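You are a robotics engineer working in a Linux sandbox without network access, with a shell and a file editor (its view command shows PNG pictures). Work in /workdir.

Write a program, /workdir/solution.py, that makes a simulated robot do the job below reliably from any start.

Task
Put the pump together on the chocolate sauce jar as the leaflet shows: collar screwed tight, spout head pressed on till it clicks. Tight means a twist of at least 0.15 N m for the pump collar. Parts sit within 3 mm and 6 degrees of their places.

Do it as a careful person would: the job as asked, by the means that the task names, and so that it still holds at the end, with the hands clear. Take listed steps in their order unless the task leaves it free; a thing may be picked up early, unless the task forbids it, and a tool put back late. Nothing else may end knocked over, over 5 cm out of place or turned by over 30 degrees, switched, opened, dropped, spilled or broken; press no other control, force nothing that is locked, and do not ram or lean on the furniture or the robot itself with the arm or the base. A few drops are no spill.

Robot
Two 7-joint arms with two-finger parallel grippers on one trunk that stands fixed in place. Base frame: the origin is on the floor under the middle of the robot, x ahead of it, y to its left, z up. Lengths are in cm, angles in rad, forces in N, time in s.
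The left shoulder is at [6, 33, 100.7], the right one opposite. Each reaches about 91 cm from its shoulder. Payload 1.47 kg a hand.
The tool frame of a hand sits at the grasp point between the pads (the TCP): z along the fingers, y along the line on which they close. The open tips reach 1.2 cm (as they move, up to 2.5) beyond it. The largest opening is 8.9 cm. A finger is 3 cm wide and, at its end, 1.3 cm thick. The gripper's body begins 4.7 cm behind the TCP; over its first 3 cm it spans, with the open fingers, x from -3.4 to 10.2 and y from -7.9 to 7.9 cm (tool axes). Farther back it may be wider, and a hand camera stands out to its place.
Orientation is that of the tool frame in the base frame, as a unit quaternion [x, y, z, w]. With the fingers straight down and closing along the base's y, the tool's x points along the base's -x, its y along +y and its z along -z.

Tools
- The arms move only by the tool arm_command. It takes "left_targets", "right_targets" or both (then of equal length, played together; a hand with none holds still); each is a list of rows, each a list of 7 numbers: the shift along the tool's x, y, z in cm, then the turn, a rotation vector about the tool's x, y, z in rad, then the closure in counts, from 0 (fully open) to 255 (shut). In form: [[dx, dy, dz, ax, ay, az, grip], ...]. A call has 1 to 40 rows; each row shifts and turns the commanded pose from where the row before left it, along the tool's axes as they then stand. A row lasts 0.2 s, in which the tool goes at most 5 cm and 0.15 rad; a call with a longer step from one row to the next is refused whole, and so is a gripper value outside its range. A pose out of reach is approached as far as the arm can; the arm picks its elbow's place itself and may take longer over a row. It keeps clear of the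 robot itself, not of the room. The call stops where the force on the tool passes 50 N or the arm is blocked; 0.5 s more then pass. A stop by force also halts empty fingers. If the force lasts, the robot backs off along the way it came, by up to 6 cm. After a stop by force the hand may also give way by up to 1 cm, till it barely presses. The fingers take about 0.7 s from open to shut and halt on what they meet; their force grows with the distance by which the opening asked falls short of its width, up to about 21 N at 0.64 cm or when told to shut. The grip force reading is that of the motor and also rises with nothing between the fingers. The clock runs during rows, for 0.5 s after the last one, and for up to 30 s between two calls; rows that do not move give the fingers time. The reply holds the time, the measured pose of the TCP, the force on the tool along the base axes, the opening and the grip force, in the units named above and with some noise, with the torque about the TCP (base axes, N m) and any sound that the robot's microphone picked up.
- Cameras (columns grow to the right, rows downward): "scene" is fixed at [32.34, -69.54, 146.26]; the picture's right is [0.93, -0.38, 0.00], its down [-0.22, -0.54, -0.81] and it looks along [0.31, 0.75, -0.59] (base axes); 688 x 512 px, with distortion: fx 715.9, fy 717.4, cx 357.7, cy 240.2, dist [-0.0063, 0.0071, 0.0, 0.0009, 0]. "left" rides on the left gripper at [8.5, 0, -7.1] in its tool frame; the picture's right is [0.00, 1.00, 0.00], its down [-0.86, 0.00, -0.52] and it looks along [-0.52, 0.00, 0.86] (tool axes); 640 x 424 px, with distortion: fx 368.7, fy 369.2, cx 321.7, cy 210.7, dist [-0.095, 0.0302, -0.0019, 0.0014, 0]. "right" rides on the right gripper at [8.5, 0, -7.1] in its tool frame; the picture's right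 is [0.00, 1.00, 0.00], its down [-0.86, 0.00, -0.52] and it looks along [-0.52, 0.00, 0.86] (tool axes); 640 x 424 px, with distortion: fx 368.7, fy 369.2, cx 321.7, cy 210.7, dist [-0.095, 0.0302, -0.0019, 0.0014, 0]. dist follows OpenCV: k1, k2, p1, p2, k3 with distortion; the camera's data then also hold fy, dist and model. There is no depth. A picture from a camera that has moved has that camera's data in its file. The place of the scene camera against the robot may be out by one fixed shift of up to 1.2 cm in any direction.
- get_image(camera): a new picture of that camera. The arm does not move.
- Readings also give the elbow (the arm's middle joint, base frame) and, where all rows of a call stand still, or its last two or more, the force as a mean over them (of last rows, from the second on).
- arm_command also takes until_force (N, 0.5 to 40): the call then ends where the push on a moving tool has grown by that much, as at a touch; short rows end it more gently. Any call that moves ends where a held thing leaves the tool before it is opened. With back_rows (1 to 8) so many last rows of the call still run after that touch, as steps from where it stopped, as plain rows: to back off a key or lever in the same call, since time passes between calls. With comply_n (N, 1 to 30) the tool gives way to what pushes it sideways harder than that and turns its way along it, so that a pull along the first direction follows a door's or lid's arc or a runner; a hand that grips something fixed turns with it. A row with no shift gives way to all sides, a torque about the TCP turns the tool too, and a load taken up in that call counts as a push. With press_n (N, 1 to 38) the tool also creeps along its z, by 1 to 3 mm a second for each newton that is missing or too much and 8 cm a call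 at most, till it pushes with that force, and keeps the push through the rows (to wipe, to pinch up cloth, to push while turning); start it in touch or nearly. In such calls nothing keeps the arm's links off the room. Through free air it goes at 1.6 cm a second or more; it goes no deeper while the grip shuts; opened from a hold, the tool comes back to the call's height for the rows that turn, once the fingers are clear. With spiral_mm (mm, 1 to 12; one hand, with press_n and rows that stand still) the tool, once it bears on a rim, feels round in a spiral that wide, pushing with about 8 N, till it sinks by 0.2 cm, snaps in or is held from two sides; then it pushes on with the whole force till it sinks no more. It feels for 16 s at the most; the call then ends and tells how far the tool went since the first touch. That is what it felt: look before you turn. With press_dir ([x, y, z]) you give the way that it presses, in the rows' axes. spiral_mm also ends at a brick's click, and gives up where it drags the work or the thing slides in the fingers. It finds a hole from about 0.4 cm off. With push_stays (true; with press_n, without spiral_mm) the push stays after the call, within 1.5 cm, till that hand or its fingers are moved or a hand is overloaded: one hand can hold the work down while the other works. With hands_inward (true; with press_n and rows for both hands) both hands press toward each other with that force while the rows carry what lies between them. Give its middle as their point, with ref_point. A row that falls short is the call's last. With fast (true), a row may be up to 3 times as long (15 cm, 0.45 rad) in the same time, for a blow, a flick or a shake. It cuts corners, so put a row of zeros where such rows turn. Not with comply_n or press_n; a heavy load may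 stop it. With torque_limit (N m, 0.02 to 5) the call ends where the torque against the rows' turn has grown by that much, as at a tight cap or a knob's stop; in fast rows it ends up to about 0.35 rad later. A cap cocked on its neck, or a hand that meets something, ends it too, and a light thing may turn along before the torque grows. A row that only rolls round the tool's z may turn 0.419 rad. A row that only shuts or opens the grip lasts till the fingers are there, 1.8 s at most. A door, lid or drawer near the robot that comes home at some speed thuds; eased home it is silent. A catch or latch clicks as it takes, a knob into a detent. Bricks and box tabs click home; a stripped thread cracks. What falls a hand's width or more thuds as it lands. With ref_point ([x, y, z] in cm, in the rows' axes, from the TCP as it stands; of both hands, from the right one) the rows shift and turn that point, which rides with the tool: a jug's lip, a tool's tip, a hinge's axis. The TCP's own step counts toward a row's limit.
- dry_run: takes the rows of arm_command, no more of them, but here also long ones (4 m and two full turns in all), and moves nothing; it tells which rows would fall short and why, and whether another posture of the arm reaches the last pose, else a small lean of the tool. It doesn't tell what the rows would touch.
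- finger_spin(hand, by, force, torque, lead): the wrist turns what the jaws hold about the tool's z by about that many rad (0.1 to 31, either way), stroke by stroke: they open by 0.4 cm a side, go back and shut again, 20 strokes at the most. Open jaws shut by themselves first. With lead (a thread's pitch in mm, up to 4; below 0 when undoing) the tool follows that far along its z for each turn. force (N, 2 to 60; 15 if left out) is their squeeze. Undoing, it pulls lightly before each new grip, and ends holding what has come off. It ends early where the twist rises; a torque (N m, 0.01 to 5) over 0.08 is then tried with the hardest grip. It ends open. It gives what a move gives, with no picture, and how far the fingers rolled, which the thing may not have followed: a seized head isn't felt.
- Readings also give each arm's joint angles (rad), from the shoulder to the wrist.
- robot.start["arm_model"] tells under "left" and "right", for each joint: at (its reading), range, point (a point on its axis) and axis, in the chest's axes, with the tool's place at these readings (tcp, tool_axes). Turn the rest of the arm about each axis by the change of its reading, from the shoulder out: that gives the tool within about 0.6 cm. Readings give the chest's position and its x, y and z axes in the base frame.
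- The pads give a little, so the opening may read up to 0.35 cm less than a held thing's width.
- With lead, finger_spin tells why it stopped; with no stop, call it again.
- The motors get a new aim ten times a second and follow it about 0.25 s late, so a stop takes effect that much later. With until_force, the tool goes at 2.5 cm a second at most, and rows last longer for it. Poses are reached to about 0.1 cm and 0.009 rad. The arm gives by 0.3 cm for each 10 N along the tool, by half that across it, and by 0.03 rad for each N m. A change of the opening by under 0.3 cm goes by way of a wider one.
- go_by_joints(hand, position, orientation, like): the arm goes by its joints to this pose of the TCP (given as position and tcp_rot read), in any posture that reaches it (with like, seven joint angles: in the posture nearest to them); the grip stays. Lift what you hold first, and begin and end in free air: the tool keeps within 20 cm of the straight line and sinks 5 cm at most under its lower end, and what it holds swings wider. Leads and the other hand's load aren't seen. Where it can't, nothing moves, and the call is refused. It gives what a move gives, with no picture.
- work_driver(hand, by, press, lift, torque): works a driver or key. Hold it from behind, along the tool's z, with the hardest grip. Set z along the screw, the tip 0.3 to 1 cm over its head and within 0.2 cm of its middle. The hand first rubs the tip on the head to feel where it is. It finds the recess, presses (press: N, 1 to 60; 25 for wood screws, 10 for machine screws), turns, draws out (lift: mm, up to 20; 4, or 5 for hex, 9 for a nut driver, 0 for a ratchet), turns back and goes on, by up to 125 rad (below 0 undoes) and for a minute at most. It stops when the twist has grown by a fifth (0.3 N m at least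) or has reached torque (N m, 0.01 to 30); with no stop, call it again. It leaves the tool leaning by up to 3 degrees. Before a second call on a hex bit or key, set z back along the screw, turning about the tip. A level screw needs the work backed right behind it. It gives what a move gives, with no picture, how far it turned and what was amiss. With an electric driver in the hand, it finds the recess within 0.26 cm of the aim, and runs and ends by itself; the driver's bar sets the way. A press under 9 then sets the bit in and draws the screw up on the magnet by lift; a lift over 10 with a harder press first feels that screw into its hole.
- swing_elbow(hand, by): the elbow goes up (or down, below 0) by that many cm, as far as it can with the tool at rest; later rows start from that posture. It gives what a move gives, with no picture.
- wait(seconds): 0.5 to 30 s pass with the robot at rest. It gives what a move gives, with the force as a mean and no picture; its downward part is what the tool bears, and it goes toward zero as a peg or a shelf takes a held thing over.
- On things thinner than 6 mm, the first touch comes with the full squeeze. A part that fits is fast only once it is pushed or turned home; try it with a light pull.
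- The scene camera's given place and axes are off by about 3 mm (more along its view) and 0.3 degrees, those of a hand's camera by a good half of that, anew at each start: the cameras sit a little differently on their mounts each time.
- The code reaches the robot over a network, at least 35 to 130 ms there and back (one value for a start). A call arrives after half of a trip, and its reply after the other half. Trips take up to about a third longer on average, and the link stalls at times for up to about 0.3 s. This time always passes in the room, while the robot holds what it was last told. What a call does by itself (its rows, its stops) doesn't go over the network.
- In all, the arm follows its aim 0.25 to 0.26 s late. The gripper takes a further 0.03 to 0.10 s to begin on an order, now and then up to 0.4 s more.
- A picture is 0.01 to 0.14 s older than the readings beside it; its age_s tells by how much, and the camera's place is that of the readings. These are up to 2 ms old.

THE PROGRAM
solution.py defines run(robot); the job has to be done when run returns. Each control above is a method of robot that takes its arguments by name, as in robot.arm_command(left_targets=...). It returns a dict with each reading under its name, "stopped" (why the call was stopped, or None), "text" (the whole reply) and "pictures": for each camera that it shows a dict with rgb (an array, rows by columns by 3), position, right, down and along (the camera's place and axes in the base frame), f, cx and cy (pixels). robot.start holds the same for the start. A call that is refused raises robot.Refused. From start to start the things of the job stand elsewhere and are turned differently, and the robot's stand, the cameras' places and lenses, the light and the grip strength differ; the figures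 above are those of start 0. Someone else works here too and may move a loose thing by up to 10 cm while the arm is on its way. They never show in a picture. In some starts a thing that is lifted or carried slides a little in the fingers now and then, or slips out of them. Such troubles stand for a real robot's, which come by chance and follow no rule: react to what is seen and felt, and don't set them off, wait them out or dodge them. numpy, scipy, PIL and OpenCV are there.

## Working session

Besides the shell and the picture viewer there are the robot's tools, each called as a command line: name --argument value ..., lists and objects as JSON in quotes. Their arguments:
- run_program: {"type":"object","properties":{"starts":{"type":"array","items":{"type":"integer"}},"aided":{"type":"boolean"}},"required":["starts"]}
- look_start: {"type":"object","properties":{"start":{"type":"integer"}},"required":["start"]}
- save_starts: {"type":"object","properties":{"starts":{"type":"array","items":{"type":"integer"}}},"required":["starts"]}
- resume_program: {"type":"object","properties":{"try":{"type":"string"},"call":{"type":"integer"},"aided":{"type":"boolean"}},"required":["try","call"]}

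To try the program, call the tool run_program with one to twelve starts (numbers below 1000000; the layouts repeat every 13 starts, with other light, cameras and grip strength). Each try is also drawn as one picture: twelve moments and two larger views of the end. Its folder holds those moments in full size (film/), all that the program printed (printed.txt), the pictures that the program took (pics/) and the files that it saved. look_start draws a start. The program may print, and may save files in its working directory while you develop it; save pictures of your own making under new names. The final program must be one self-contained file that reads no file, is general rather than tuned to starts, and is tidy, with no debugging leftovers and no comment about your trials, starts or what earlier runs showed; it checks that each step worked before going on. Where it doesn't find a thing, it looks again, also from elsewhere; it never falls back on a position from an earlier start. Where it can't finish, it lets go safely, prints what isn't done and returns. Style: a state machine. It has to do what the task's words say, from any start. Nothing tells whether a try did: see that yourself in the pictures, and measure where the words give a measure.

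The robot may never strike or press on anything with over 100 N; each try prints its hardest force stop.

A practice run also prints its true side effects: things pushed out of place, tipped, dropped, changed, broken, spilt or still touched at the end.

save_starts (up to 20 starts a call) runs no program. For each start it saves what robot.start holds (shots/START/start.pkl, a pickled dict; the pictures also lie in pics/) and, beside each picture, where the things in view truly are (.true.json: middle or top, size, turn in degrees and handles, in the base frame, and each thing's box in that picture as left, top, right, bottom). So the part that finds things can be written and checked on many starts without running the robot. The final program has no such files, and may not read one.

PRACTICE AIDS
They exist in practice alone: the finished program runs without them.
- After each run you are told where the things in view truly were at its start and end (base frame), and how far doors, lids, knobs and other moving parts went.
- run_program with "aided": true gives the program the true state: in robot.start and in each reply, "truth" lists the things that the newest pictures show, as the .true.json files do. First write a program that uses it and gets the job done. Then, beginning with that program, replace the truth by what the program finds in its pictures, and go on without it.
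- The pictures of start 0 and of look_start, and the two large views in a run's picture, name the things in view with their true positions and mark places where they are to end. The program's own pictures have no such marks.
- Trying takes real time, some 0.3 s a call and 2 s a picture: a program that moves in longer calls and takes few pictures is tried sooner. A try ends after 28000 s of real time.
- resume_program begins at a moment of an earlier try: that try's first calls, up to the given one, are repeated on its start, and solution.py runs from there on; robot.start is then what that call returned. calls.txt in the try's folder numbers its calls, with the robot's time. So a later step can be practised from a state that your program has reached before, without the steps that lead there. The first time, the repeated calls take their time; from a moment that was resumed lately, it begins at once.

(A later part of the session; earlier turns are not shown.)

View /workdir/v/leaf9.png

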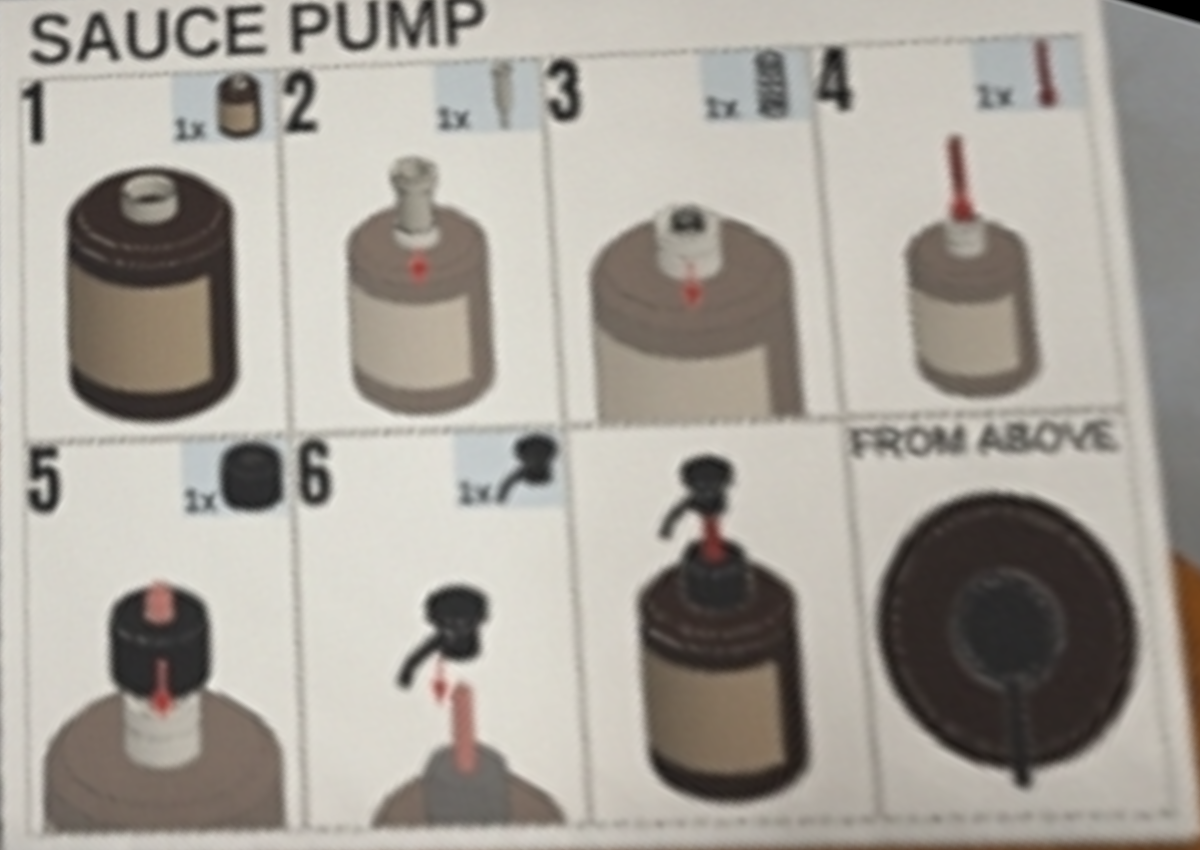

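```bash
cd /workdir; cat > kin.py <<'E'
import numpy as np, pickle
from scipy.spatial.transform import Rotation as Rot
def rv(v): return Rot.from_rotvec(v).as_matrix()
class Arm:
    def __init__(s,m,chest):
        s.at=np.array(m['at']); s.rng=np.array(m['range']); s.pt=np.array(m['point'])+chest
        s.ax=np.array(m['axis']); s.ax/=np.linalg.norm(s.ax,axis=1)[:,None]
        s.tcp=np.array(m['tcp'])+chest; s.R=np.array(m['tool_axes']).T
    def fk(s,q):
        R=np.eye(3); t=np.zeros(3); P=[];A=[]
        for i in range(7):
            P.append(R@s.pt[i]+t); A.append(R@s.ax[i])
            r=rv(s.ax[i]*(q[i]-s.at[i])); t=t+R@(s.pt[i]-r@s.pt[i]); R=R@r
        return R@s.tcp+t,R@s.R,np.array(P),np.array(A)
    def ik(s,p,R,q0,n=100):
        q=np.array(q0,float)
        for _ in range(n):
            pp,RR,P,A=s.fk(q)
            e=np.r_[(p-pp)/30,Rot.from_matrix(R@RR.T).as_rotvec()]
            if np.abs(e).max()<1e-4: break
            J=np.r_[np.cross(A,pp-P).T/30,A.T]
            d=J.T@np.linalg.solve(J@J.T+1e-3*np.eye(6),e)
            d*=min(1,0.3/np.abs(d).max())
            q=np.clip(q+d,s.rng[:,0],s.rng[:,1])
        return q,np.abs(e).max()
def tool(az,tilt):
    u=np.array([np.cos(az),np.sin(az),0]); k=np.array([0,0,1.])
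    z=u*np.sin(tilt)-k*np.cos(tilt); x=u*np.cos(tilt)+k*np.sin(tilt)
    return np.c_[x,np.cross(z,x),z]
if __name__=='__main__':
    s=pickle.load(open('shots/0/start.pkl','rb'))
    np.set_printoptions(precision=2,suppress=True,linewidth=200)
    for h in ['left','right']:
        a=Arm(s['arm_model'][h],np.array(s['chest position']))
        print(h,a.fk(np.zeros(7))[2],a.fk(np.zeros(7))[3],a.fk(np.zeros(7))[:2])
    a=Arm(s['arm_model']['left'],np.array(s['chest position']))
    for jar in [(69.5,6),(74.5,1)]:
      for z in [90,100]:
        for tilt in [0,15,30,45,60,90]:
            ok=[]
            az0=np.arctan2(jar[1]-33,jar[0]-6)
            for d in range(-90,91,10):
                q,e=a.ik(np.array([*jar,z]),tool(az0+np.radians(d),np.radians(tilt)),[0.4,0.5,0,2,0,1,0])
                if e<1e-3: ok.append(d)
            print(jar,z,tilt,ok)
E
python3 kin.py
```

```text
left [[  6.    32.99 100.72]
 [  6.    32.99 100.72]
 [  5.99  32.99 130.03]
 [ 11.25  32.99 130.02]
 [  3.48  32.99 164.26]
 [  3.48  32.99 164.26]
 [ -4.11  32.99 173.96]] [[ 0.  0. -1.]
 [-0.  1.  0.]
 [ 0. -0. -1.]
 [-0.  1. -0.]
 [ 0.  0. -1.]
 [-0.  1.  0.]
 [ 0.  0. -1.]] (array([ -4.12,  32.99, 188.94]), array([[-1., -0., -0.],
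       [ 0., -1., -0.],
       [-0., -0.,  1.]]))
right [[  6.   -33.01 100.72]
 [  6.   -33.01 100.72]
 [  6.   -33.01 130.02]
 [ 11.25 -33.01 130.02]
 [  3.5  -33.01 164.26]
 [  3.5  -33.01 164.26]
 [ -4.1  -33.02 173.96]] [[ 0.  0.  1.]
 [-0.  1.  0.]
 [ 0. -0.  1.]
 [-0.  1. -0.]
 [ 0. -0.  1.]
 [-0.  1.  0.]
 [ 0. -0.  1.]] (array([ -4.1 , -33.02, 188.94]), array([[-1.,  0.,  0.],
       [-0., -1., -0.],
       [ 0., -0.,  1.]]))
(69.5, 6) 90 0 [-90, -80, -70, -60, -50, -40, -30, -20, -10, 0, 10, 20, 30, 40, 50, 60, 70, 80, 90]
(69.5, 6) 90 15 [-90, -80, -70, -60, -50, -40, -30, -20, -10, 0, 10, 20, 30, 40, 50, 60, 70, 80, 90]
(69.5, 6) 90 30 [-90, -80, -70, -60, -50, -40, -30, -20, -10, 0, 10, 20, 30, 40, 50, 60, 70, 80, 90]
(69.5, 6) 90 45 [-90, -80, -70, -60, -50, -40, -30, -20, -10, 0, 10, 20, 30, 40, 50, 60, 70, 80, 90]
(69.5, 6) 90 60 [-80, -70, -60, -50, -40, -30, -20, -10, 0, 10, 20, 30, 40, 50, 60, 70, 80]
(69.5, 6) 90 90 [-80, -70, -60, -50, -40, -30, -20, -10, 0, 10, 20, 30, 40, 50, 60, 70, 80]
(69.5, 6) 100 0 []
(69.5, 6) 100 15 [-80, -70, -60, -50, -40, -30, -20, -10, 0, 10, 20, 30, 40, 50, 60, 70, 80]
(69.5, 6) 100 30 [-80, -70, -60, -50, -40, -30, -20, -10, 0, 10, 20, 30, 40, 50, 60, 70, 80]
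(69.5, 6) 100 45 [-80, -70, -60, -50, -40, -30, -20, -10, 0, 10, 20, 30, 40, 50, 60, 70, 80]
(69.5, 6) 100 60 [-80, -70, -60, -50, -40, -30, -20, -10, 0, 10, 20, 30, 40, 50, 60, 70, 80]
(69.5, 6) 100 90 [-80, -70, -60, -50, -40, -30, -20, -10, 0, 10, 20, 30, 40, 50, 60, 70, 80]
(74.5, 1) 90 0 []
(74.5, 1) 90 15 [-40, -30, -20, -10, 0, 10, 20, 30, 40]
(74.5, 1) 90 30 [-60, -50, -40, -30, -20, -10, 0, 10, 20, 30, 40, 50, 60]
(74.5, 1) 90 45 [-70, -60, -50, -40, -30, -20, -10, 0, 10, 20, 30, 40, 50, 60, 70]
(74.5, 1) 90 60 [-70, -60, -50, -40, -30, -20, -10, 0, 10, 20, 30, 40, 50, 60, 70]
(74.5, 1) 90 90 [-70, -60, -50, -40, -30, -20, -10, 0, 10, 20, 30, 40, 50, 60, 70]
(74.5, 1) 100 0 []
(74.5, 1) 100 15 []
(74.5, 1) 100 30 [-50, -40, -30, -20, -10, 0, 10, 20, 30, 40, 50]
(74.5, 1) 100 45 [-60, -50, -40, -30, -20, -10, 0, 10, 20, 30, 40, 50, 60]
(74.5, 1) 100 60 [-70, -60, -50, -40, -30, -20, -10, 0, 10, 20, 30, 40, 50, 60, 70]
(74.5, 1) 100 90 [-70, -60, -50, -40, -30, -20, -10, 0, 10, 20, 30, 40, 50, 60, 70]
```

```bash
cd /workdir; cat > lib0.py <<'E'
import numpy as np, pickle, time
from scipy.spatial.transform import Rotation as Rot
np.set_printoptions(precision=2,suppress=True,linewidth=200)
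def rv(v): return Rot.from_rotvec(v).as_matrix()
def tool(az,tilt):
    az=np.radians(az); tilt=np.radians(tilt)
    u=np.array([np.cos(az),np.sin(az),0]); k=np.array([0,0,1.])
    z=u*np.sin(tilt)-k*np.cos(tilt); x=u*np.cos(tilt)+k*np.sin(tilt)
    return np.c_[x,np.cross(z,x),z]
class B:
    def __init__(s,robot):
        s.r=robot; s.last=robot.start; s.grip={'left':0,'right':0}; s.truth={}; s.n=0; s.upd(robot.start); s.log=[]
    def upd(s,o):
        s.last={**s.last,**o}
        for t in (o.get('truth') or []) if not isinstance(o.get('truth'),dict) else o['truth'].get('things',[]): s.truth[t['name']]=t
        return o
    def pose(s,h): return np.array(s.last[h+'_position'],float),Rot.from_quat(s.last[h+'_tcp_rot']).as_matrix()
    def rows(s,h,p,R,step=4,rstep=0.14,grip=None):
        p0,R0=s.pose(h); w=Rot.from_matrix(R0.T@R).as_rotvec()
        n=int(max(1,np.ceil(np.linalg.norm(p-p0)/step),np.ceil(np.linalg.norm(w)/rstep)))
        g=s.grip[h] if grip is None else grip; s.grip[h]=g
        return [[*map(float,(R0@rv(w*i/n)).T@(p-p0)/n),*map(float,w/n),g] for i in range(n)]
    def go(s,h,p,R=None,step=4,rstep=0.14,grip=None,**k):
        if R is None: R=s.pose(h)[1]
        p=np.array(p,float)
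        o=s.upd(s.r.arm_command(**{h+'_targets':s.rows(h,p,R,step,rstep,grip)},**k))
        pp,RR=s.pose(h)
        print('go',h,p,'err',pp-p,np.degrees(Rot.from_matrix(RR@R.T).as_rotvec()),'F',o[h+'_wrist_force'],'M',o[h+'_moment'],'w',o[h+'_width'],'stop',o['stopped'],'t',o['clock'],'q',np.array(o[h+'_joint angles']))
        return o
    def joints(s,h,p,R,like=None):
        k={} if like is None else {'like':list(map(float,like))}
        o=s.upd(s.r.go_by_joints(hand=h,position=list(map(float,p)),orientation=list(map(float,Rot.from_matrix(R).as_quat())),**k))
        print(o['text']); return o
    def pic(s,c,tag=''):
        o=s.upd(s.r.get_image(camera=c)); p=dict(o['pictures'][c]); p['tag']=tag; p['cam']=c
        p['state']={k:v for k,v in s.last.items() if k not in('pictures','text','arm_model')}
        p['truth']=dict(s.truth)
        s.log.append(p); print('pic',len(s.log)-1,c,tag); return p
    def save(s): pickle.dump(s.log,open('log.pkl','wb'))
E
cat lib0.py > solution.py; cat >> solution.py <<'E'
def run(robot):
    b=B(robot); print([a for a in dir(robot) if not a.startswith('_')]); print(robot.start.get('truth'))
    T={k:np.array(v['centre']) for k,v in b.truth.items()}
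    b.joints('left',[50,25,105],tool(-10,35),[0.3,0,0,1.8,0,1.3,0])
    o=b.joints('right',[50,-25,105],tool(10,35),[0.3,0,0,1.8,0,1.3,0])
    print(o.keys())
    b.pic('left'); b.pic('right'); b.pic('scene')
    o=b.go('left',[60,15,102],tool(0,31)); print(o['text'],o.keys(),o['pictures'].keys())
    b.pic('left')
    def look(h,pt,az,tilt,d,tag):
        R=tool(az,tilt); al=R@np.array([-0.52,0,0.856]); c=np.array(pt)-al*d
        p=c-R@np.array([8.5,0,-7.1]); b.go(h,p,R); b.pic(h,tag)
    j=T['chocolate sauce jar']+[0,0,7]
    look('left',j,-20,31,17,'jar top')
    look('left',j,-20,60,17,'jar')
    look('left',j,-20,90,17,'jar')
    b.go('left',[52,25,100],tool(0,45))
    look('left',T['pump plunger']+[0,0,1],0,31,20,'plunger top')
    look('left',T['pump plunger']+[0,0,0],0,70,19,'plunger')
    look('left',T['pump plunger']+[0,0,0],0,95,19,'plunger')
    look('left',T['pump spring']+[0,0,1],-20,90,17,'spring')
    look('left',T['pump spring']+[0,0,1],-20,60,17,'spring')
    look('left',T['pump spring']+[0,0,1],-20,31,17,'spring')
    b.go('left',[50,35,105],tool(0,35))
    look('right',T['spout head']+[0,0,1],30,31,17,'head')
    look('right',T['spout head']+[0,0,1],70,60,17,'head')
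    look('right',T['spout head']+[0,0,1],80,90,17,'head')
    b.go('right',[55,-15,95],tool(30,45))
    look('right',T['pump barrel']+[0,0,1],30,31,17,'barrel')
    look('right',T['pump barrel']+[0,0,1],0,60,17,'barrel')
    look('right',T['pump collar']+[0,0,1],0,31,16,'collar')
    look('right',T['pump collar']+[0,0,1],0,60,16,'collar')
    look('right',T['pump collar']+[0,0,1],0,85,16,'collar')
    b.go('right',[50,-25,105],tool(10,35))
    b.save()
E
```

```text
(no output)
```

run_program --starts '[0]' --aided true

```text
start 0: the program ran to its end; ended at 48 s after 45 calls; force stops 1, the hardest at 50 N; side effects: none; picture: runs/002_start0/film.png
truly, at the start (base frame, cm): pump barrel middle [67.7, -9.6, 76.3], turned 143.0 degrees; pump spring middle [55.9, 9.7, 76.8], turned -17.0 degrees; pump plunger middle [62.5, 20.0, 79.0], turned -90.0 degrees; pump collar middle [73.6, -24.6, 76.2], turned -16.0 degrees; spout head middle [56.0, 3.3, 76.3], turned -75.0 degrees; chocolate sauce jar middle [69.5, 6.0, 81.7], turned -90.0 degrees; sauce pump board middle [73.5, 6.0, 76.1], turned -90.0 degrees
truly, at the end (base frame, cm): pump barrel middle [67.3, -9.4, 76.3], turned 143.0 degrees; pump spring middle [55.9, 9.7, 76.8], turned -17.0 degrees; pump plunger middle [62.5, 20.0, 79.0], turned -90.0 degrees; pump collar middle [73.6, -24.6, 76.2], turned -16.0 degrees; spout head middle [56.0, 3.3, 76.3], turned -75.0 degrees; chocolate sauce jar middle [69.5, 6.0, 81.7], turned -90.0 degrees; sauce pump board middle [73.5, 6.0, 76.1], turned -90.0 degrees
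.91] [ -8.25 -43.9   18.6 ] F [0.3, 0.1, -0.3] M [0.0, 0.01, 0.02] w 8.87 stop None t 24.4 q [-0.96 -1.91  2.02  2.45  3.06  0.43 -0.98]
pic 12 left spring
go left [ 50.  35. 105.] err [  3.93 -15.14 -22.55] [ -0.49 -40.46  -0.4 ] F [0.1, -0.3, 0.6] M [-0.02, 0.0, 0.02] w 8.87 stop None t 25.3 q [-0.96 -1.91  2.02  2.45  3.06  0.43 -0.98]
go right [52.93  1.53 83.86] err [ 0.   -0.01  0.05] [ 0.04  0.26 -0.01] F [0.0, -0.4, -0.7] M [-0.01, 0.0, 0.0] w 8.89 stop None t 28.5 q [-2.   -0.39  2.72  2.22  0.6   0.04 -0.33]
pic 13 right head
go right [53.85 -2.6  81.32] err [-0.07 -0.05 -0.04] [-0.1  -0.22  0.21] F [-0.2, 0.0, 0.1] M [-0.04, -0.02, -0.01] w 8.89 stop None t 31.0 q [-2.28 -0.48  2.61  2.22  2.01  0.96 -2.5 ]
pic 14 right head
go right [54.71 -4.04 77.64] err [-0.29  0.55  1.19] [-9.48  2.21 -3.13] F [-3.1, -0.6, 5.1] M [-0.45, 0.12, -0.27] w 8.89 stop stopped in row 4 (right hand): the force on the tool passed its limit at 50 N (the readings are from after the stop); the commanded pose is now the measured one t 32.5 q [-2.42 -0.8   2.57  2.14  2.13  1.59 -2.69]
pic 15 right head
go right [ 55. -15.  95.] err [ 0.06 -0.23  0.01] [0.17 0.1  0.44] F [-0.2, 0.4, -0.5] M [-0.01, -0.01, -0.04] w 8.89 stop None t 35.2 q [-1.92  0.09  2.4   2.43  1.31 -0.01 -1.38]
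go right [ 64.63 -11.37  83.86] err [-0.03  0.12  0.26] [ 0.1  -0.29 -0.18] F [0.0, 0.4, -0.5] M [0.0, 0.01, 0.02] w 8.89 stop None t 37.4 q [-2.1  -0.58  2.43  1.97  1.25  0.38 -1.11]
pic 16 right barrel
go right [61.42 -9.6  81.32] err [ 0.02  0.1  -0.16] [ 0.16  0.25 -0.04] F [-0.5, 0.7, -0.1] M [0.01, -0.01, -0.01] w 8.89 stop None t 39.4 q [-1.52 -1.16  2.02  1.93  2.92  0.12 -1.69]
pic 17 right barrel
go right [ 70.05 -24.6   82.76] err [-0.08  0.09 -0.12] [-0.11 -0.21 -0.03] F [-0.4, 0.4, -0.2] M [-0.02, 0.01, 0.0] w 8.89 stop None t 42.1 q [-2.27 -0.71  2.41  1.9   1.1   0.28 -0.62]
pic 18 right collar
go right [ 67.8  -24.6   80.34] err [ 0.11 -0.01  0.19] [ 0.04 -0.    0.16] F [0.4, 0.2, -0.1] M [0.0, -0.01, 0.02] w 8.89 stop None t 44.0 q [-1.94 -0.98  2.11  2.01  2.92  0.43 -2.06]
pic 19 right collar
go right [ 67.01 -24.6   77.6 ] err [ 0.59 -0.06  1.91] [ 0.16 17.02 -0.01] F [0.5, 0.4, -0.5] M [0.01, -0.01, -0.01] w 8.89 stop None t 45.1 q [-1.69 -1.5   1.92  2.08  3.06  0.59 -1.61]
pic 20 right collar
go right [ 50. -25. 105.] err [-0.04 -0.03 -0.06] [-0.33 -0.19 -0.13] F [-0.1, -0.5, 0.2] M [0.0, -0.04, 0.02] w 8.89 stop None t 48.1 q [-0.97 -0.94  0.9   2.45  1.1   0.95 -0.76]
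```

```bash
cd /workdir; ls runs/002_start0 runs/002_start0/*/; cat runs/002_start0/printed.txt; cat runs/002_start0/calls.txt | head -20
```

```text
runs/002_start0:
calls.txt
film
film.png
log.pkl
pics
printed.txt
solution.py

runs/002_start0/film/:
00_0s.png
01_6s.png
02_7s.png
03_7s.png
04_13s.png
05_20s.png
06_25s.png
07_31s.png
08_37s.png
09_37s.png
10_44s.png
11_48s.png

runs/002_start0/pics/:
000_left.json
000_left.png
000_right.json
000_right.png
000_scene.json
000_scene.png
004_left.json
004_left.png
005_right.json
005_right.png
006_scene.json
006_scene.png
008_left.json
008_left.png
010_left.json
010_left.png
012_left.json
012_left.png
015_left.json
015_left.png
018_left.json
018_left.png
021_left.json
021_left.png
023_left.json
023_left.png
025_left.json
025_left.png
027_left.json
027_left.png
029_left.json
029_left.png
033_right.json
033_right.png
036_right.json
036_right.png
038_right.json
038_right.png
042_right.json
042_right.png
044_right.json
044_right.png
046_right.json
046_right.png
049_right.json
049_right.png
051_right.json
051_right.png
['Refused', 'start']
[{'name': 'pump barrel', 'centre': [67.7, -9.6, 76.3], 'size': [3.6, 3.6, 12.3], 'yaw': 143.0, 'tilt': 87, 'foot_top_z': [74.1, 78.5]}, {'name': 'pump spring', 'centre': [55.9, 9.7, 76.8], 'size': [1.8, 1.8, 4.0], 'yaw': -17.0, 'tilt': 0, 'foot_top_z': [74.8, 78.8]}, {'name': 'pump plunger', 'centre': [62.5, 20.0, 79.0], 'size': [2.0, 2.0, 8.5], 'yaw': -90.0, 'tilt': 0, 'foot_top_z': [74.8, 83.3]}, {'name': 'pump collar', 'centre': [73.6, -24.6, 76.2], 'size': [4.8, 4.8, 2.9], 'yaw': -16.0, 'tilt': 0, 'foot_top_z': [74.8, 77.7]}, {'name': 'spout head', 'centre': [56.0, 3.3, 76.3], 'size': [3.8, 8.2, 3.1], 'yaw': -75.0, 'tilt': 0, 'foot_top_z': [74.8, 77.9]}, {'name': 'chocolate sauce jar', 'centre':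 [69.5, 6.0, 81.7], 'size': [11.2, 11.2, 13.9], 'yaw': -90.0, 'tilt': 0, 'foot_top_z': [74.8, 88.7]}, {'name': 'sauce pump board', 'centre': [73.5, 6.0, 76.1], 'size': [76.0, 42.0, 4.2], 'yaw': -90.0, 'tilt': 0, 'foot_top_z': [74.0, 78.2]}]
clock: 3.4
left_position: [49.98, 25.03, 104.98]
left_tcp_rot: [0.95, -0.083, 0.301, 0.027]
left_wrist_force: [-0.5, 0.6, -0.3]
left_moment: [0.03, 0.0, 0.0]
left_width: 8.87
left_gripper_force: 0.0
left_joint angles: [-0.393, -0.595, 0.529, 2.513, 0.564, 0.59, -0.408]
left_elbow: [-4.67, 25.57, 127.55]
right_position: [37.2, -12.22, 112.38]
right_tcp_rot: [0.0, 1.0, 0.0, 0.0]
right_wrist_force: [-0.3, 0.0, 0.4]
right_moment: [0.0, 0.01, 0.01]
right_width: 8.89
right_gripper_force: 0.1
right_joint angles: [1.023, -0.354, -0.342, 1.922, -0.117, 1.555, -2.438]
right_elbow: [4.7, -38.7, 130.05]
chest position: [0.0, -0.01, 100.72]
chest axes: [[1.0, 0.0, 0.0], [0.0, 1.0, 0.0], [0.0, 0.0, 1.0]]
clock: 6.4
left_position: [49.97, 25.02, 104.99]
left_tcp_rot: [0.949, -0.084, 0.301, 0.027]
left_wrist_force: [0.1, 0.1, -0.4]
left_moment: [-0.03, -0.01, -0.02]
left_width: 8.87
left_gripper_force: 0.1
left_joint angles: [-0.393, -0.595, 0.529, 2.513, 0.562, 0.59, -0.408]
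left_elbow: [-4.67, 25.57, 127.55]
right_position: [49.96, -24.98, 105.01]
right_tcp_rot: [0.95, 0.084, 0.3, -0.026]
right_wrist_force: [-0.4, 0.1, 0.4]
right_moment: [0.01, -0.01, 0.05]
right_width: 8.89
right_gripper_force: 0.0
right_joint angles: [-0.394, -0.595, 0.531, 2.51, 0.557, 0.595, -0.401]
right_elbow: [-4.92, -25.78, 127.53]
chest position: [0.0, -0.01, 100.72]
chest axes: [[1.0, 0.0, 0.0], [0.0, 1.0, 0.0], [0.0, 0.0, 1.0]]
dict_keys(['stopped', 'text', 'clock', 'left_position', 'left_tcp_rot', 'left_wrist_force', 'left_moment', 'left_width', 'left_gripper_force', 'left_joint angles', 'left_elbow', 'right_position', 'right_tcp_rot', 'right_wrist_force', 'right_moment', 'right_width', 'right_gripper_force', 'right_joint angles', 'right_elbow', 'chest position', 'chest axes', 'truth', 'pictures'])
pic 0 left 
pic 1 right 
pic 2 scene 
go left [ 60.  15. 102.] err [0.17 0.2  0.05] [0.16 0.26 0.28] F [0.9, 0.8, -0.3] M [-0.06, 0.02, -0.03] w 8.87 stop None t 8.2 q [-1.14 -0.13  1.47  2.1  -0.12  0.56  0.45]
clock: 8.2
left_position: [60.17, 15.2, 102.05]
left_tcp_rot: [0.964, 0.002, 0.265, -0.002]
left_wrist_force: [0.9, 0.8, -0.3]
left_moment: [-0.06, 0.02, -0.03]
left_width: 8.87
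left_gripper_force: 0.1
left_joint angles: [-1.141, -0.127, 1.47, 2.098, -0.115, 0.557, 0.449]
left_elbow: [9.23, 27.82, 129.77]
right_position: [49.97, -25.0, 104.97]
right_tcp_rot: [0.95, 0.083, 0.3, -0.026]
right_wrist_force: [-0.3, -0.6, -0.1]
right_moment: [0.04, 0.0, 0.0]
right_width: 8.89
right_gripper_force: 0.0
right_joint angles: [-0.394, -0.595, 0.531, 2.51, 0.557, 0.593, -0.401]
right_elbow: [-4.92, -25.78, 127.53]
left joints allow a turn about the tool's z of: [3.491, -3.316]
chest position: [0.0, -0.01, 100.72]
chest axes: [[1.0, 0.0, 0.0], [0.0, 1.0, 0.0], [0.0, 0.0, 1.0]] dict_keys(['stopped', 'text', 'clock', 'left_position', 'left_tcp_rot', 'left_wrist_force', 'left_moment', 'left_width', 'left_gripper_force', 'left_joint angles', 'left_elbow', 'right_position', 'right_tcp_rot', 'right_wrist_force', 'right_moment', 'right_width', 'right_gripper_force', 'right_joint angles', 'right_elbow', "left joints allow a turn about the tool's z of", 'chest position', 'chest axes', 'truth', 'pictures']) dict_keys([])
pic 3 left 
go left [66.17  7.21 95.26] err [-0.06 -0.15 -0.05] [ 0.01  0.13 -0.21] F [0.3, -1.1, 0.4] M [0.0, -0.02, 0.0] w 8.87 stop None t 9.8 q [-2.04 -0.43  2.4   1.87  0.52  0.45 -0.29]
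pic 4 left jar top
go left [63.6   8.15 92.72] err [-0.12 -0.06 -0.15] [-0.13  0.07 -0.03] F [1.2, 0.1, -0.4] M [-0.03, 0.01, 0.01] w 8.87 stop None t 11.6 q [-2.55 -0.39  2.98  2.32  0.09 -0.6   0.03]
pic 5 left jar
go left [62.5   8.55 89.04] err [ 0.06 -0.09  0.15] [-0.06 -0.32  0.3 ] F [-0.9, 0.1, -0.5] M [0.0, 0.03, 0.0] w 8.87 stop None t 13.0 q [-2.35 -0.95  2.76  2.16  0.21 -1.45  0.29]
pic 6 left jar
go left [ 52.  25. 100.] err [-0.04  0.12 -0.12] [-0.02 -0.03 -0.26] F [0.4, -0.3, -0.7] M [0.0, -0.1, 0.01] w 8.87 stop None t 15.7 q [-1.88  0.23  2.42  2.31  2.   -0.55 -1.77]
go left [58.97 20.   89.57] err [0.13 0.06 0.25] [0.3  0.04 0.2 ] F [0.5, -0.2, -0.4] M [0.01, 0.02, -0.02] w 8.87 stop None t 17.3 q [-2.51 -0.41  2.77  1.74  3.08 -0.51 -2.77]
pic 7 left plunger top
go left [54.36 20.   83.43] err [-0.11 -0.12 -0.14] [-0.07  0.11  0.09] F [0.6, 0.0, -0.2] M [0.0, 0.02, 0.0] w 8.87 stop None t 19.8 q [-1.13 -1.52  1.9   2.46  3.06  0.46 -1.4 ]
pic 8 left plunger
go left [53.25 20.   79.58] err [ 0.8  -0.07  2.88] [-0.24 19.63 -0.09] F [-0.6, 0.0, 0.8] M [-0.02, -0.01, -0.01] w 8.87 stop None t 21.6 q [-0.97 -1.91  2.01  2.44  3.06  0.42 -0.98]
pic 9 left plunger
go left [48.9  12.25 78.14] err [5.03 7.61 4.31] [ 2.38 14.42 19.4 ] F [0.7, -0.3, -0.4] M [0.01, -0.01, 0.0] w 8.87 stop None t 22.5 q [-0.96 -1.91  2.02  2.45  3.06  0.43 -0.98]
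pic 10 left spring
go left [50.   11.85 81.82] err [3.93 8.01 0.63] [ -3.08 -15.23  19.39] F [-0.5, -0.4, -1.5] M [0.0, 0.05, 0.02] w 8.87 stop None t 23.4 q [-0.96 -1.91  2.02  2.45  3.06  0.43 -0.98]
pic 11 left spring
go left [52.57 10.91 84.36] err [ 1.36  8.95 -1.91] [ -8.25 -43.9   18.6 ] F [0.3, 0.1, -0.3] M [0.0, 0.01, 0.02] w 8.87 stop None t 24.4 q [-0.96 -1.91  2.02  2.45  3.06  0.43 -0.98]
pic 12 left spring
go left [ 50.  35. 105.] err [  3.93 -15.14 -22.55] [ -0.49 -40.46  -0.4 ] F [0.1, -0.3, 0.6] M [-0.02, 0.0, 0.02] w 8.87 stop None t 25.3 q [-0.96 -1.91  2.02  2.45  3.06  0.43 -0.98]
go right [52.93  1.53 83.86] err [ 0.   -0.01  0.05] [ 0.04  0.26 -0.01] F [0.0, -0.4, -0.7] M [-0.01, 0.0, 0.0] w 8.89 stop None t 28.5 q [-2.   -0.39  2.72  2.22  0.6   0.04 -0.33]
pic 13 right head
go right [53.85 -2.6  81.32] err [-0.07 -0.05 -0.04] [-0.1  -0.22  0.21] F [-0.2, 0.0, 0.1] M [-0.04, -0.02, -0.01] w 8.89 stop None t 31.0 q [-2.28 -0.48  2.61  2.22  2.01  0.96 -2.5 ]
pic 14 right head
go right [54.71 -4.04 77.64] err [-0.29  0.55  1.19] [-9.48  2.21 -3.13] F [-3.1, -0.6, 5.1] M [-0.45, 0.12, -0.27] w 8.89 stop stopped in row 4 (right hand): the force on the tool passed its limit at 50 N (the readings are from after the stop); the commanded pose is now the measured one t 32.5 q [-2.42 -0.8   2.57  2.14  2.13  1.59 -2.69]
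pic 15 right head
go right [ 55. -15.  95.] err [ 0.06 -0.23  0.01] [0.17 0.1  0.44] F [-0.2, 0.4, -0.5] M [-0.01, -0.01, -0.04] w 8.89 stop None t 35.2 q [-1.92  0.09  2.4   2.43  1.31 -0.01 -1.38]
go right [ 64.63 -11.37  83.86] err [-0.03  0.12  0.26] [ 0.1  -0.29 -0.18] F [0.0, 0.4, -0.5] M [0.0, 0.01, 0.02] w 8.89 stop None t 37.4 q [-2.1  -0.58  2.43  1.97  1.25  0.38 -1.11]
pic 16 right barrel
go right [61.42 -9.6  81.32] err [ 0.02  0.1  -0.16] [ 0.16  0.25 -0.04] F [-0.5, 0.7, -0.1] M [0.01, -0.01, -0.01] w 8.89 stop None t 39.4 q [-1.52 -1.16  2.02  1.93  2.92  0.12 -1.69]
pic 17 right barrel
go right [ 70.05 -24.6   82.76] err [-0.08  0.09 -0.12] [-0.11 -0.21 -0.03] F [-0.4, 0.4, -0.2] M [-0.02, 0.01, 0.0] w 8.89 stop None t 42.1 q [-2.27 -0.71  2.41  1.9   1.1   0.28 -0.62]
pic 18 right collar
go right [ 67.8  -24.6   80.34] err [ 0.11 -0.01  0.19] [ 0.04 -0.    0.16] F [0.4, 0.2, -0.1] M [0.0, -0.01, 0.02] w 8.89 stop None t 44.0 q [-1.94 -0.98  2.11  2.01  2.92  0.43 -2.06]
pic 19 right collar
go right [ 67.01 -24.6   77.6 ] err [ 0.59 -0.06  1.91] [ 0.16 17.02 -0.01] F [0.5, 0.4, -0.5] M [0.01, -0.01, -0.01] w 8.89 stop None t 45.1 q [-1.69 -1.5   1.92  2.08  3.06  0.59 -1.61]
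pic 20 right collar
go right [ 50. -25. 105.] err [-0.04 -0.03 -0.06] [-0.33 -0.19 -0.13] F [-0.1, -0.5, 0.2] M [0.0, -0.04, 0.02] w 8.89 stop None t 48.1 q [-0.97 -0.94  0.9   2.45  1.1   0.95 -0.76]
1 3.4 s go_by_joints
2 6.4 s go_by_joints
3 6.5 s get_image
4 6.5 s get_image
5 6.7 s get_image
6 8.2 s arm_command
7 8.2 s get_image
8 9.8 s arm_command
9 9.9 s get_image
10 11.6 s arm_command
11 11.6 s get_image
12 13.0 s arm_command
13 13.1 s get_image
14 15.7 s arm_command
15 17.3 s arm_command
16 17.4 s get_image
17 19.8 s arm_command
18 19.9 s get_image
19 21.6 s arm_command
20 21.7 s get_image
```

View /workdir/runs/002_start0/film.png

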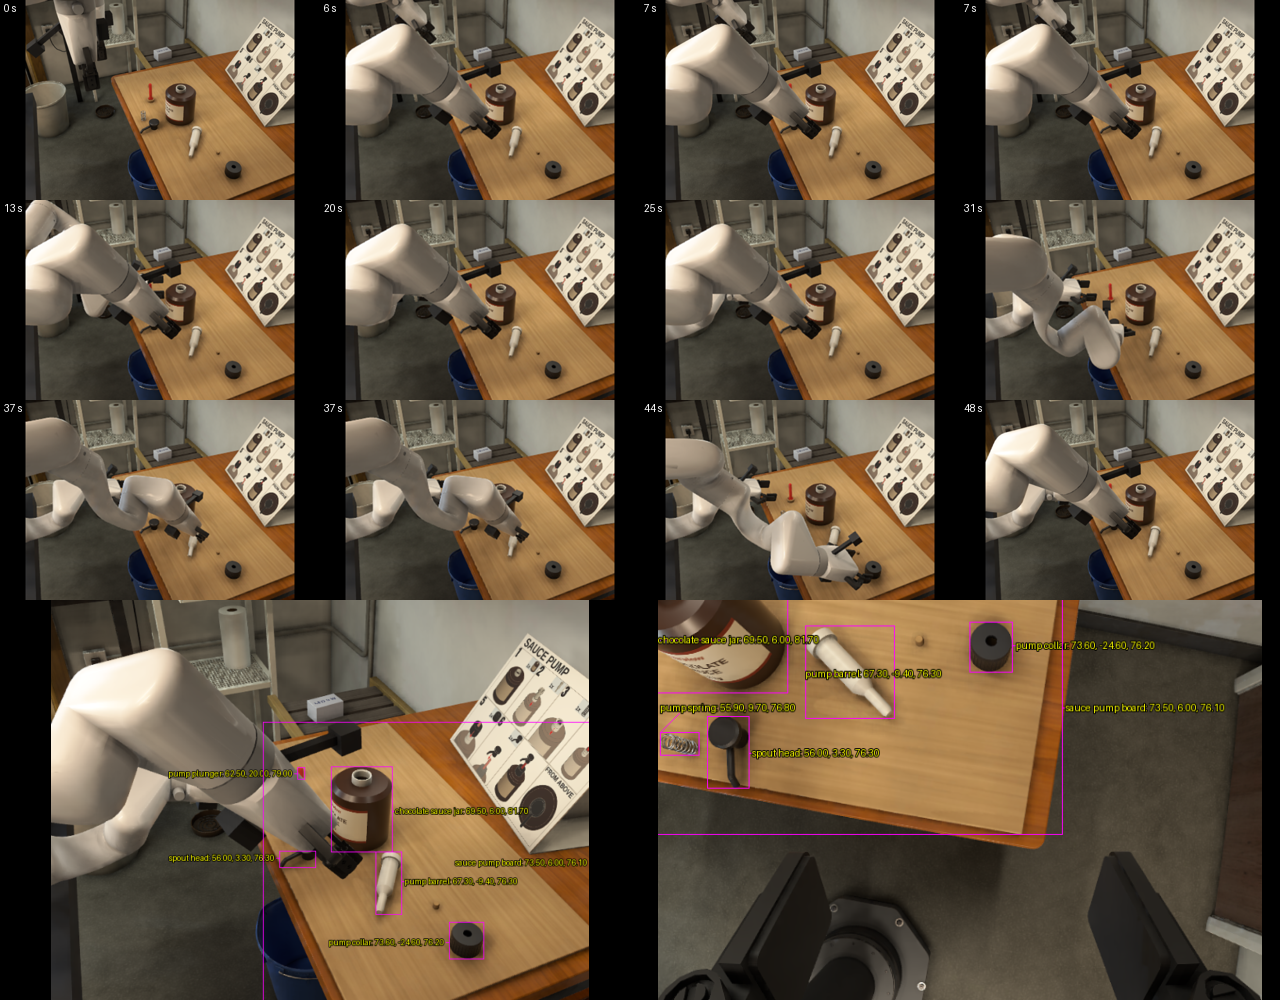

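```bash
cd /workdir; cat > mont.py <<'E'
import pickle,sys,numpy as np,cv2
def mont(ims,out,cols=2,scale=1,labels=None):
    h=max(i.shape[0] for i in ims); w=max(i.shape[1] for i in ims); rows=-(-len(ims)//cols)
    W=np.zeros((rows*h,cols*w,3),np.uint8)
    for j,im in enumerate(ims):
        im=np.ascontiguousarray(im).copy()
        if labels is not None: cv2.putText(im,str(labels[j]),(4,16),0,0.5,(255,255,0),1)
        W[(j//cols)*h:(j//cols)*h+im.shape[0],(j%cols)*w:(j%cols)*w+im.shape[1]]=im
    if scale!=1: W=cv2.resize(W,None,fx=scale,fy=scale,interpolation=cv2.INTER_AREA if scale<1 else cv2.INTER_CUBIC)
    cv2.imwrite(out,W[:,:,::-1])
if __name__=='__main__':
    L=pickle.load(open(sys.argv[1]+'/log.pkl','rb')); idx=list(map(int,sys.argv[3:]))
    mont([L[i]['rgb'] for i in idx],sys.argv[2],labels=[f"{i} {L[i]['cam']} {L[i]['tag']}" for i in idx])
E
python3 mont.py runs/002_start0 v/a.png 3 4 5 6 7 8; python3 mont.py runs/002_start0 v/b.png 13 14 15 16 18 20
```

```text
(no output)
```

View /workdir/v/a.png

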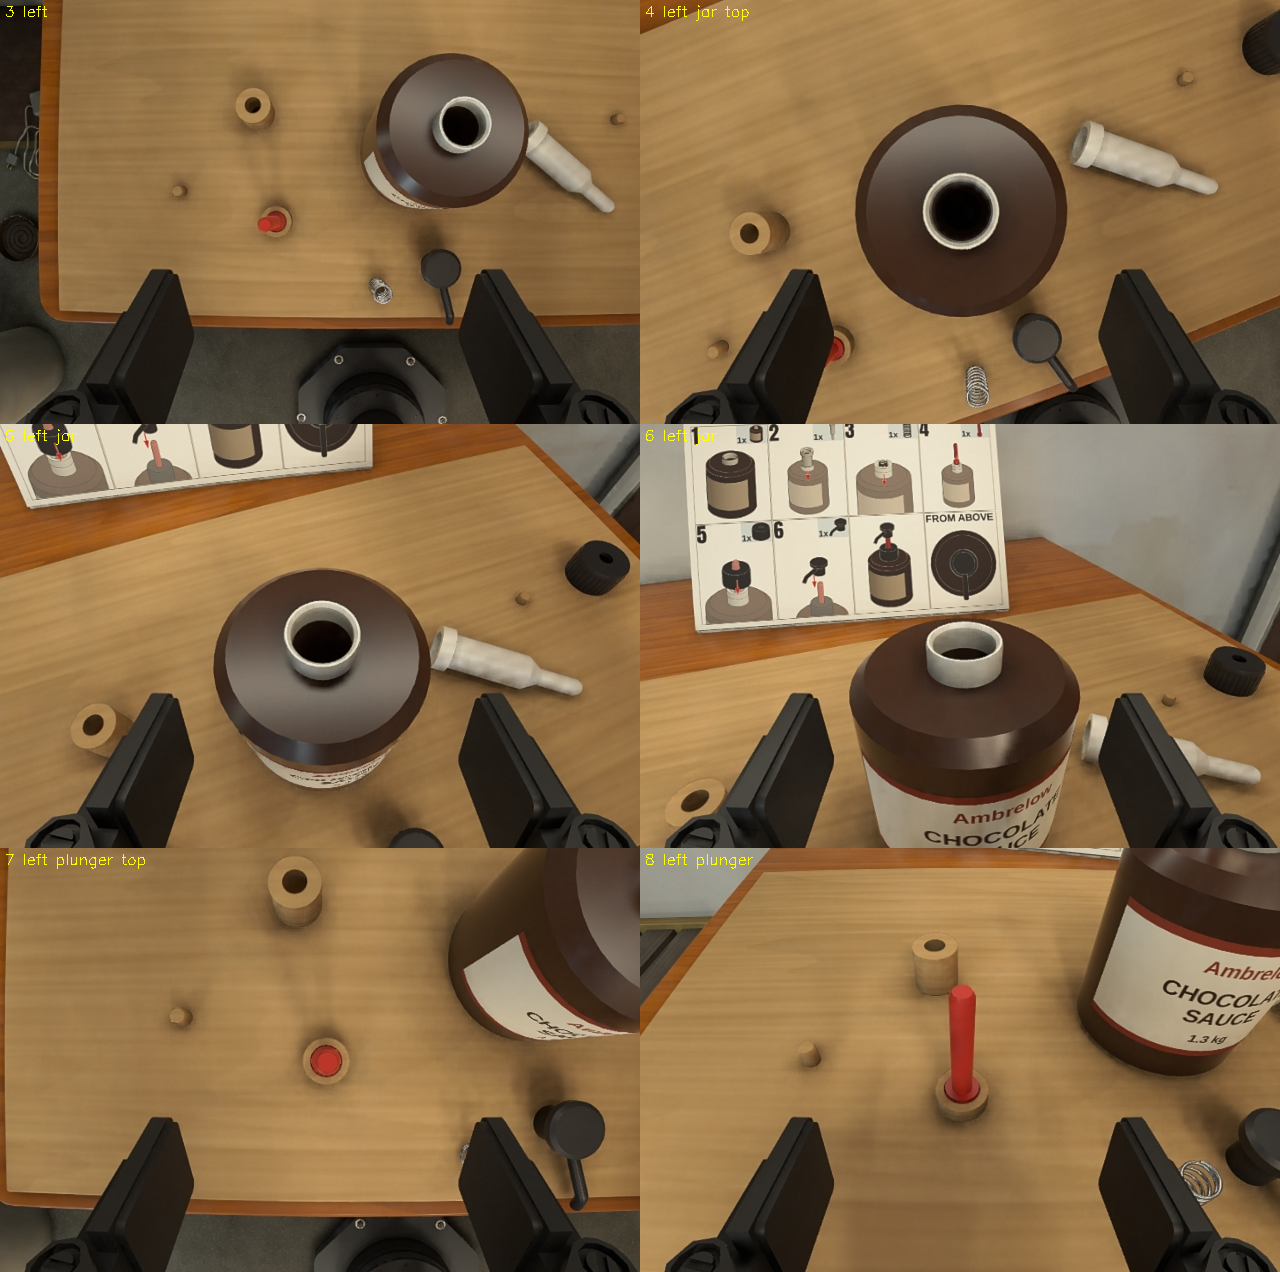

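View /workdir/v/b.png

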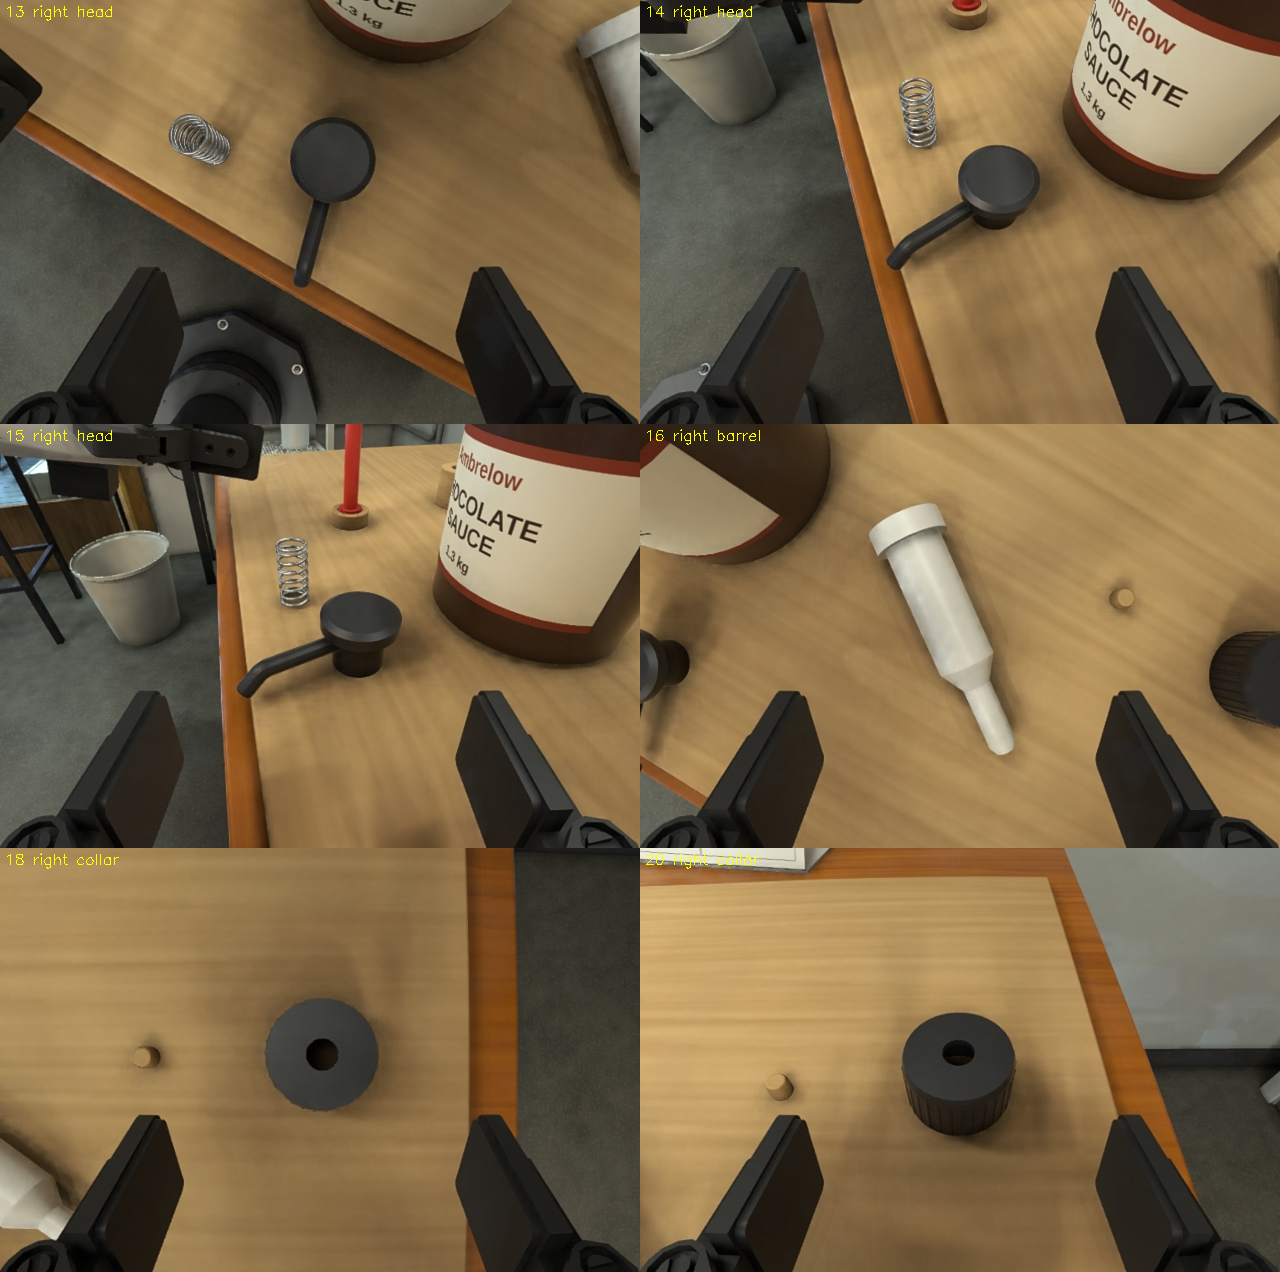

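```bash
cd /workdir; cat > t_ik.py <<'E'
from kin import *
np.set_printoptions(precision=2,suppress=True,linewidth=200)
s=pickle.load(open('shots/0/start.pkl','rb'))
L=pickle.load(open('runs/002_start0/log.pkl','rb'))
for h in ['left','right']:
    a=Arm(s['arm_model'][h],np.array(s['chest position']))
    prev=None
    for i,l in enumerate(L):
        st=l['state']; q=np.array(st[h+'_joint angles']); p=np.array(st[h+'_position']); R=Rot.from_quat(st[h+'_tcp_rot']).as_matrix()
        if prev is not None and np.abs(prev[0]-q).max()>0.05:
            q0,p0,R0=prev; w=Rot.from_matrix(R0.T@R).as_rotvec(); qq=q0
            for t in np.linspace(0,1,30)[1:]:
                qq,e=a.ik(p0+(p-p0)*t,R0@rv(w*t),qq)
            pp,RR,P,A=a.fk(q)
            print(h,i,'true',q,'pred',qq,'fk err',pp-p,np.degrees(Rot.from_matrix(RR@R.T).as_rotvec()),'elbow',st[h+'_elbow'],P[3])
        prev=(q,p,R)
E
python3 t_ik.py
```

```text
left 3 true [-1.14 -0.13  1.47  2.1  -0.12  0.56  0.45] pred [-1.15 -0.15  1.48  2.1  -0.07  0.55  0.41] fk err [-0.01 -0.03  0.04] [0.02 0.07 0.13] elbow [9.23, 27.82, 129.77] [  9.41  27.91 129.85]
left 4 true [-2.04 -0.43  2.4   1.87  0.52  0.45 -0.29] pred [-2.06 -0.42  2.41  1.87  0.51  0.45 -0.28] fk err [-0.    0.02  0.02] [ 0.06 -0.05  0.06] elbow [16.56, 20.68, 126.07] [ 16.31  20.65 125.76]
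left 5 true [-2.55 -0.39  2.98  2.32  0.09 -0.6   0.03] pred [-2.61 -0.38  3.05  2.31  0.13 -0.6  -0.02] fk err [-0.04 -0.02 -0.04] [-0.    0.03 -0.08] elbow [19.83, 24.79, 125.87] [ 19.62  24.81 125.89]
left 6 true [-2.35 -0.95  2.76  2.16  0.21 -1.45  0.29] pred [-2.57 -0.9   3.    2.15  0.15 -1.47  0.09] fk err [ 0.01 -0.01  0.05] [-0.07  0.   -0.08] elbow [26.02, 15.73, 113.35] [ 26.14  15.44 113.85]
left 7 true [-2.51 -0.41  2.77  1.74  3.08 -0.51 -2.77] pred [-1.67 -0.31  1.97  2.34  0.43  0.19 -0.01] fk err [ 0.02 -0.03  0.02] [ 0.05 -0.01  0.01] elbow [20.25, 25.21, 125.48] [ 20.13  25.04 125.68]
left 8 true [-1.13 -1.52  1.9   2.46  3.06  0.46 -1.4 ] pred [-1.12 -1.53  1.9   2.46  3.05  0.46 -1.38] fk err [-0.02 -0.02  0.02] [ 0.07 -0.03 -0.03] elbow [-2.27, 4.21, 100.38] [ -2.14   4.36 100.4 ]
left 9 true [-0.97 -1.91  2.01  2.44  3.06  0.42 -0.98] pred [-0.97 -1.91  2.02  2.44  3.05  0.43 -0.97] fk err [-0.02 -0.04  0.03] [-0.08 -0.11  0.08] elbow [-5.5, 8.02, 88.87] [-5.33  8.12 88.95]
right 13 true [-2.   -0.39  2.72  2.22  0.6   0.04 -0.33] pred [-2.02 -0.39  2.73  2.22  0.57  0.04 -0.31] fk err [ 0.05 -0.01  0.01] [-0.02 -0.1  -0.08] elbow [14.33, -19.88, 125.74] [ 14.54 -19.71 125.95]
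right 14 true [-2.28 -0.48  2.61  2.22  2.01  0.96 -2.5 ] pred [-2.5  -0.44  2.85  2.21  1.97  0.87 -2.54] fk err [-0.02 -0.01  0.02] [ 0.02 -0.08 -0.01] elbow [19.57, -21.14, 124.67] [ 19.45 -21.34 124.57]
right 15 true [-2.42 -0.8   2.57  2.14  2.13  1.59 -2.69] pred [-2.53 -0.76  2.69  2.13  2.07  1.52 -2.72] fk err [ 0.02 -0.08 -0.04] [-0.07  0.02 -0.16] elbow [25.84, -19.05, 117.95] [ 25.93 -19.13 117.93]
right 16 true [-2.1  -0.58  2.43  1.97  1.25  0.38 -1.11] pred [-2.   -0.64  2.31  1.96  1.34  0.45 -1.15] fk err [-0.02  0.   -0.03] [-0.    0.08 -0.02] elbow [18.75, -17.8, 122.83] [ 18.77 -17.87 122.94]
right 17 true [-1.52 -1.16  2.02  1.93  2.92  0.12 -1.69] pred [-1.53 -1.14  2.03  1.93  2.97  0.12 -1.76] fk err [ 0.02 -0.08 -0.02] [-0.08  0.07 -0.07] elbow [9.38, -5.26, 110.12] [  9.42  -5.   110.21]
right 18 true [-2.27 -0.71  2.41  1.9   1.1   0.28 -0.62] pred [-2.91 -0.8   3.05  1.27  3.05 -0.53 -2.89] fk err [0.02 0.18 0.07] [ 0.13 -0.05  0.19] elbow [22.86, -18.5, 120.31] [ 22.87 -18.25 120.3 ]
right 19 true [-1.94 -0.98  2.11  2.01  2.92  0.43 -2.06] pred [-1.93 -1.    2.09  2.01  2.9   0.44 -2.02] fk err [-0.02  0.04 -0.01] [-0.01  0.06 -0.04] elbow [19.64, -10.69, 114.35] [ 19.59 -10.59 114.81]
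right 20 true [-1.69 -1.5   1.92  2.08  3.06  0.59 -1.61] pred [-1.69 -1.5   1.92  2.08  3.05  0.59 -1.61] fk err [-0.01  0.   -0.03] [-0.   -0.02  0.  ] elbow [13.94, -4.18, 101.12] [ 14.37  -4.45 101.1 ]
```

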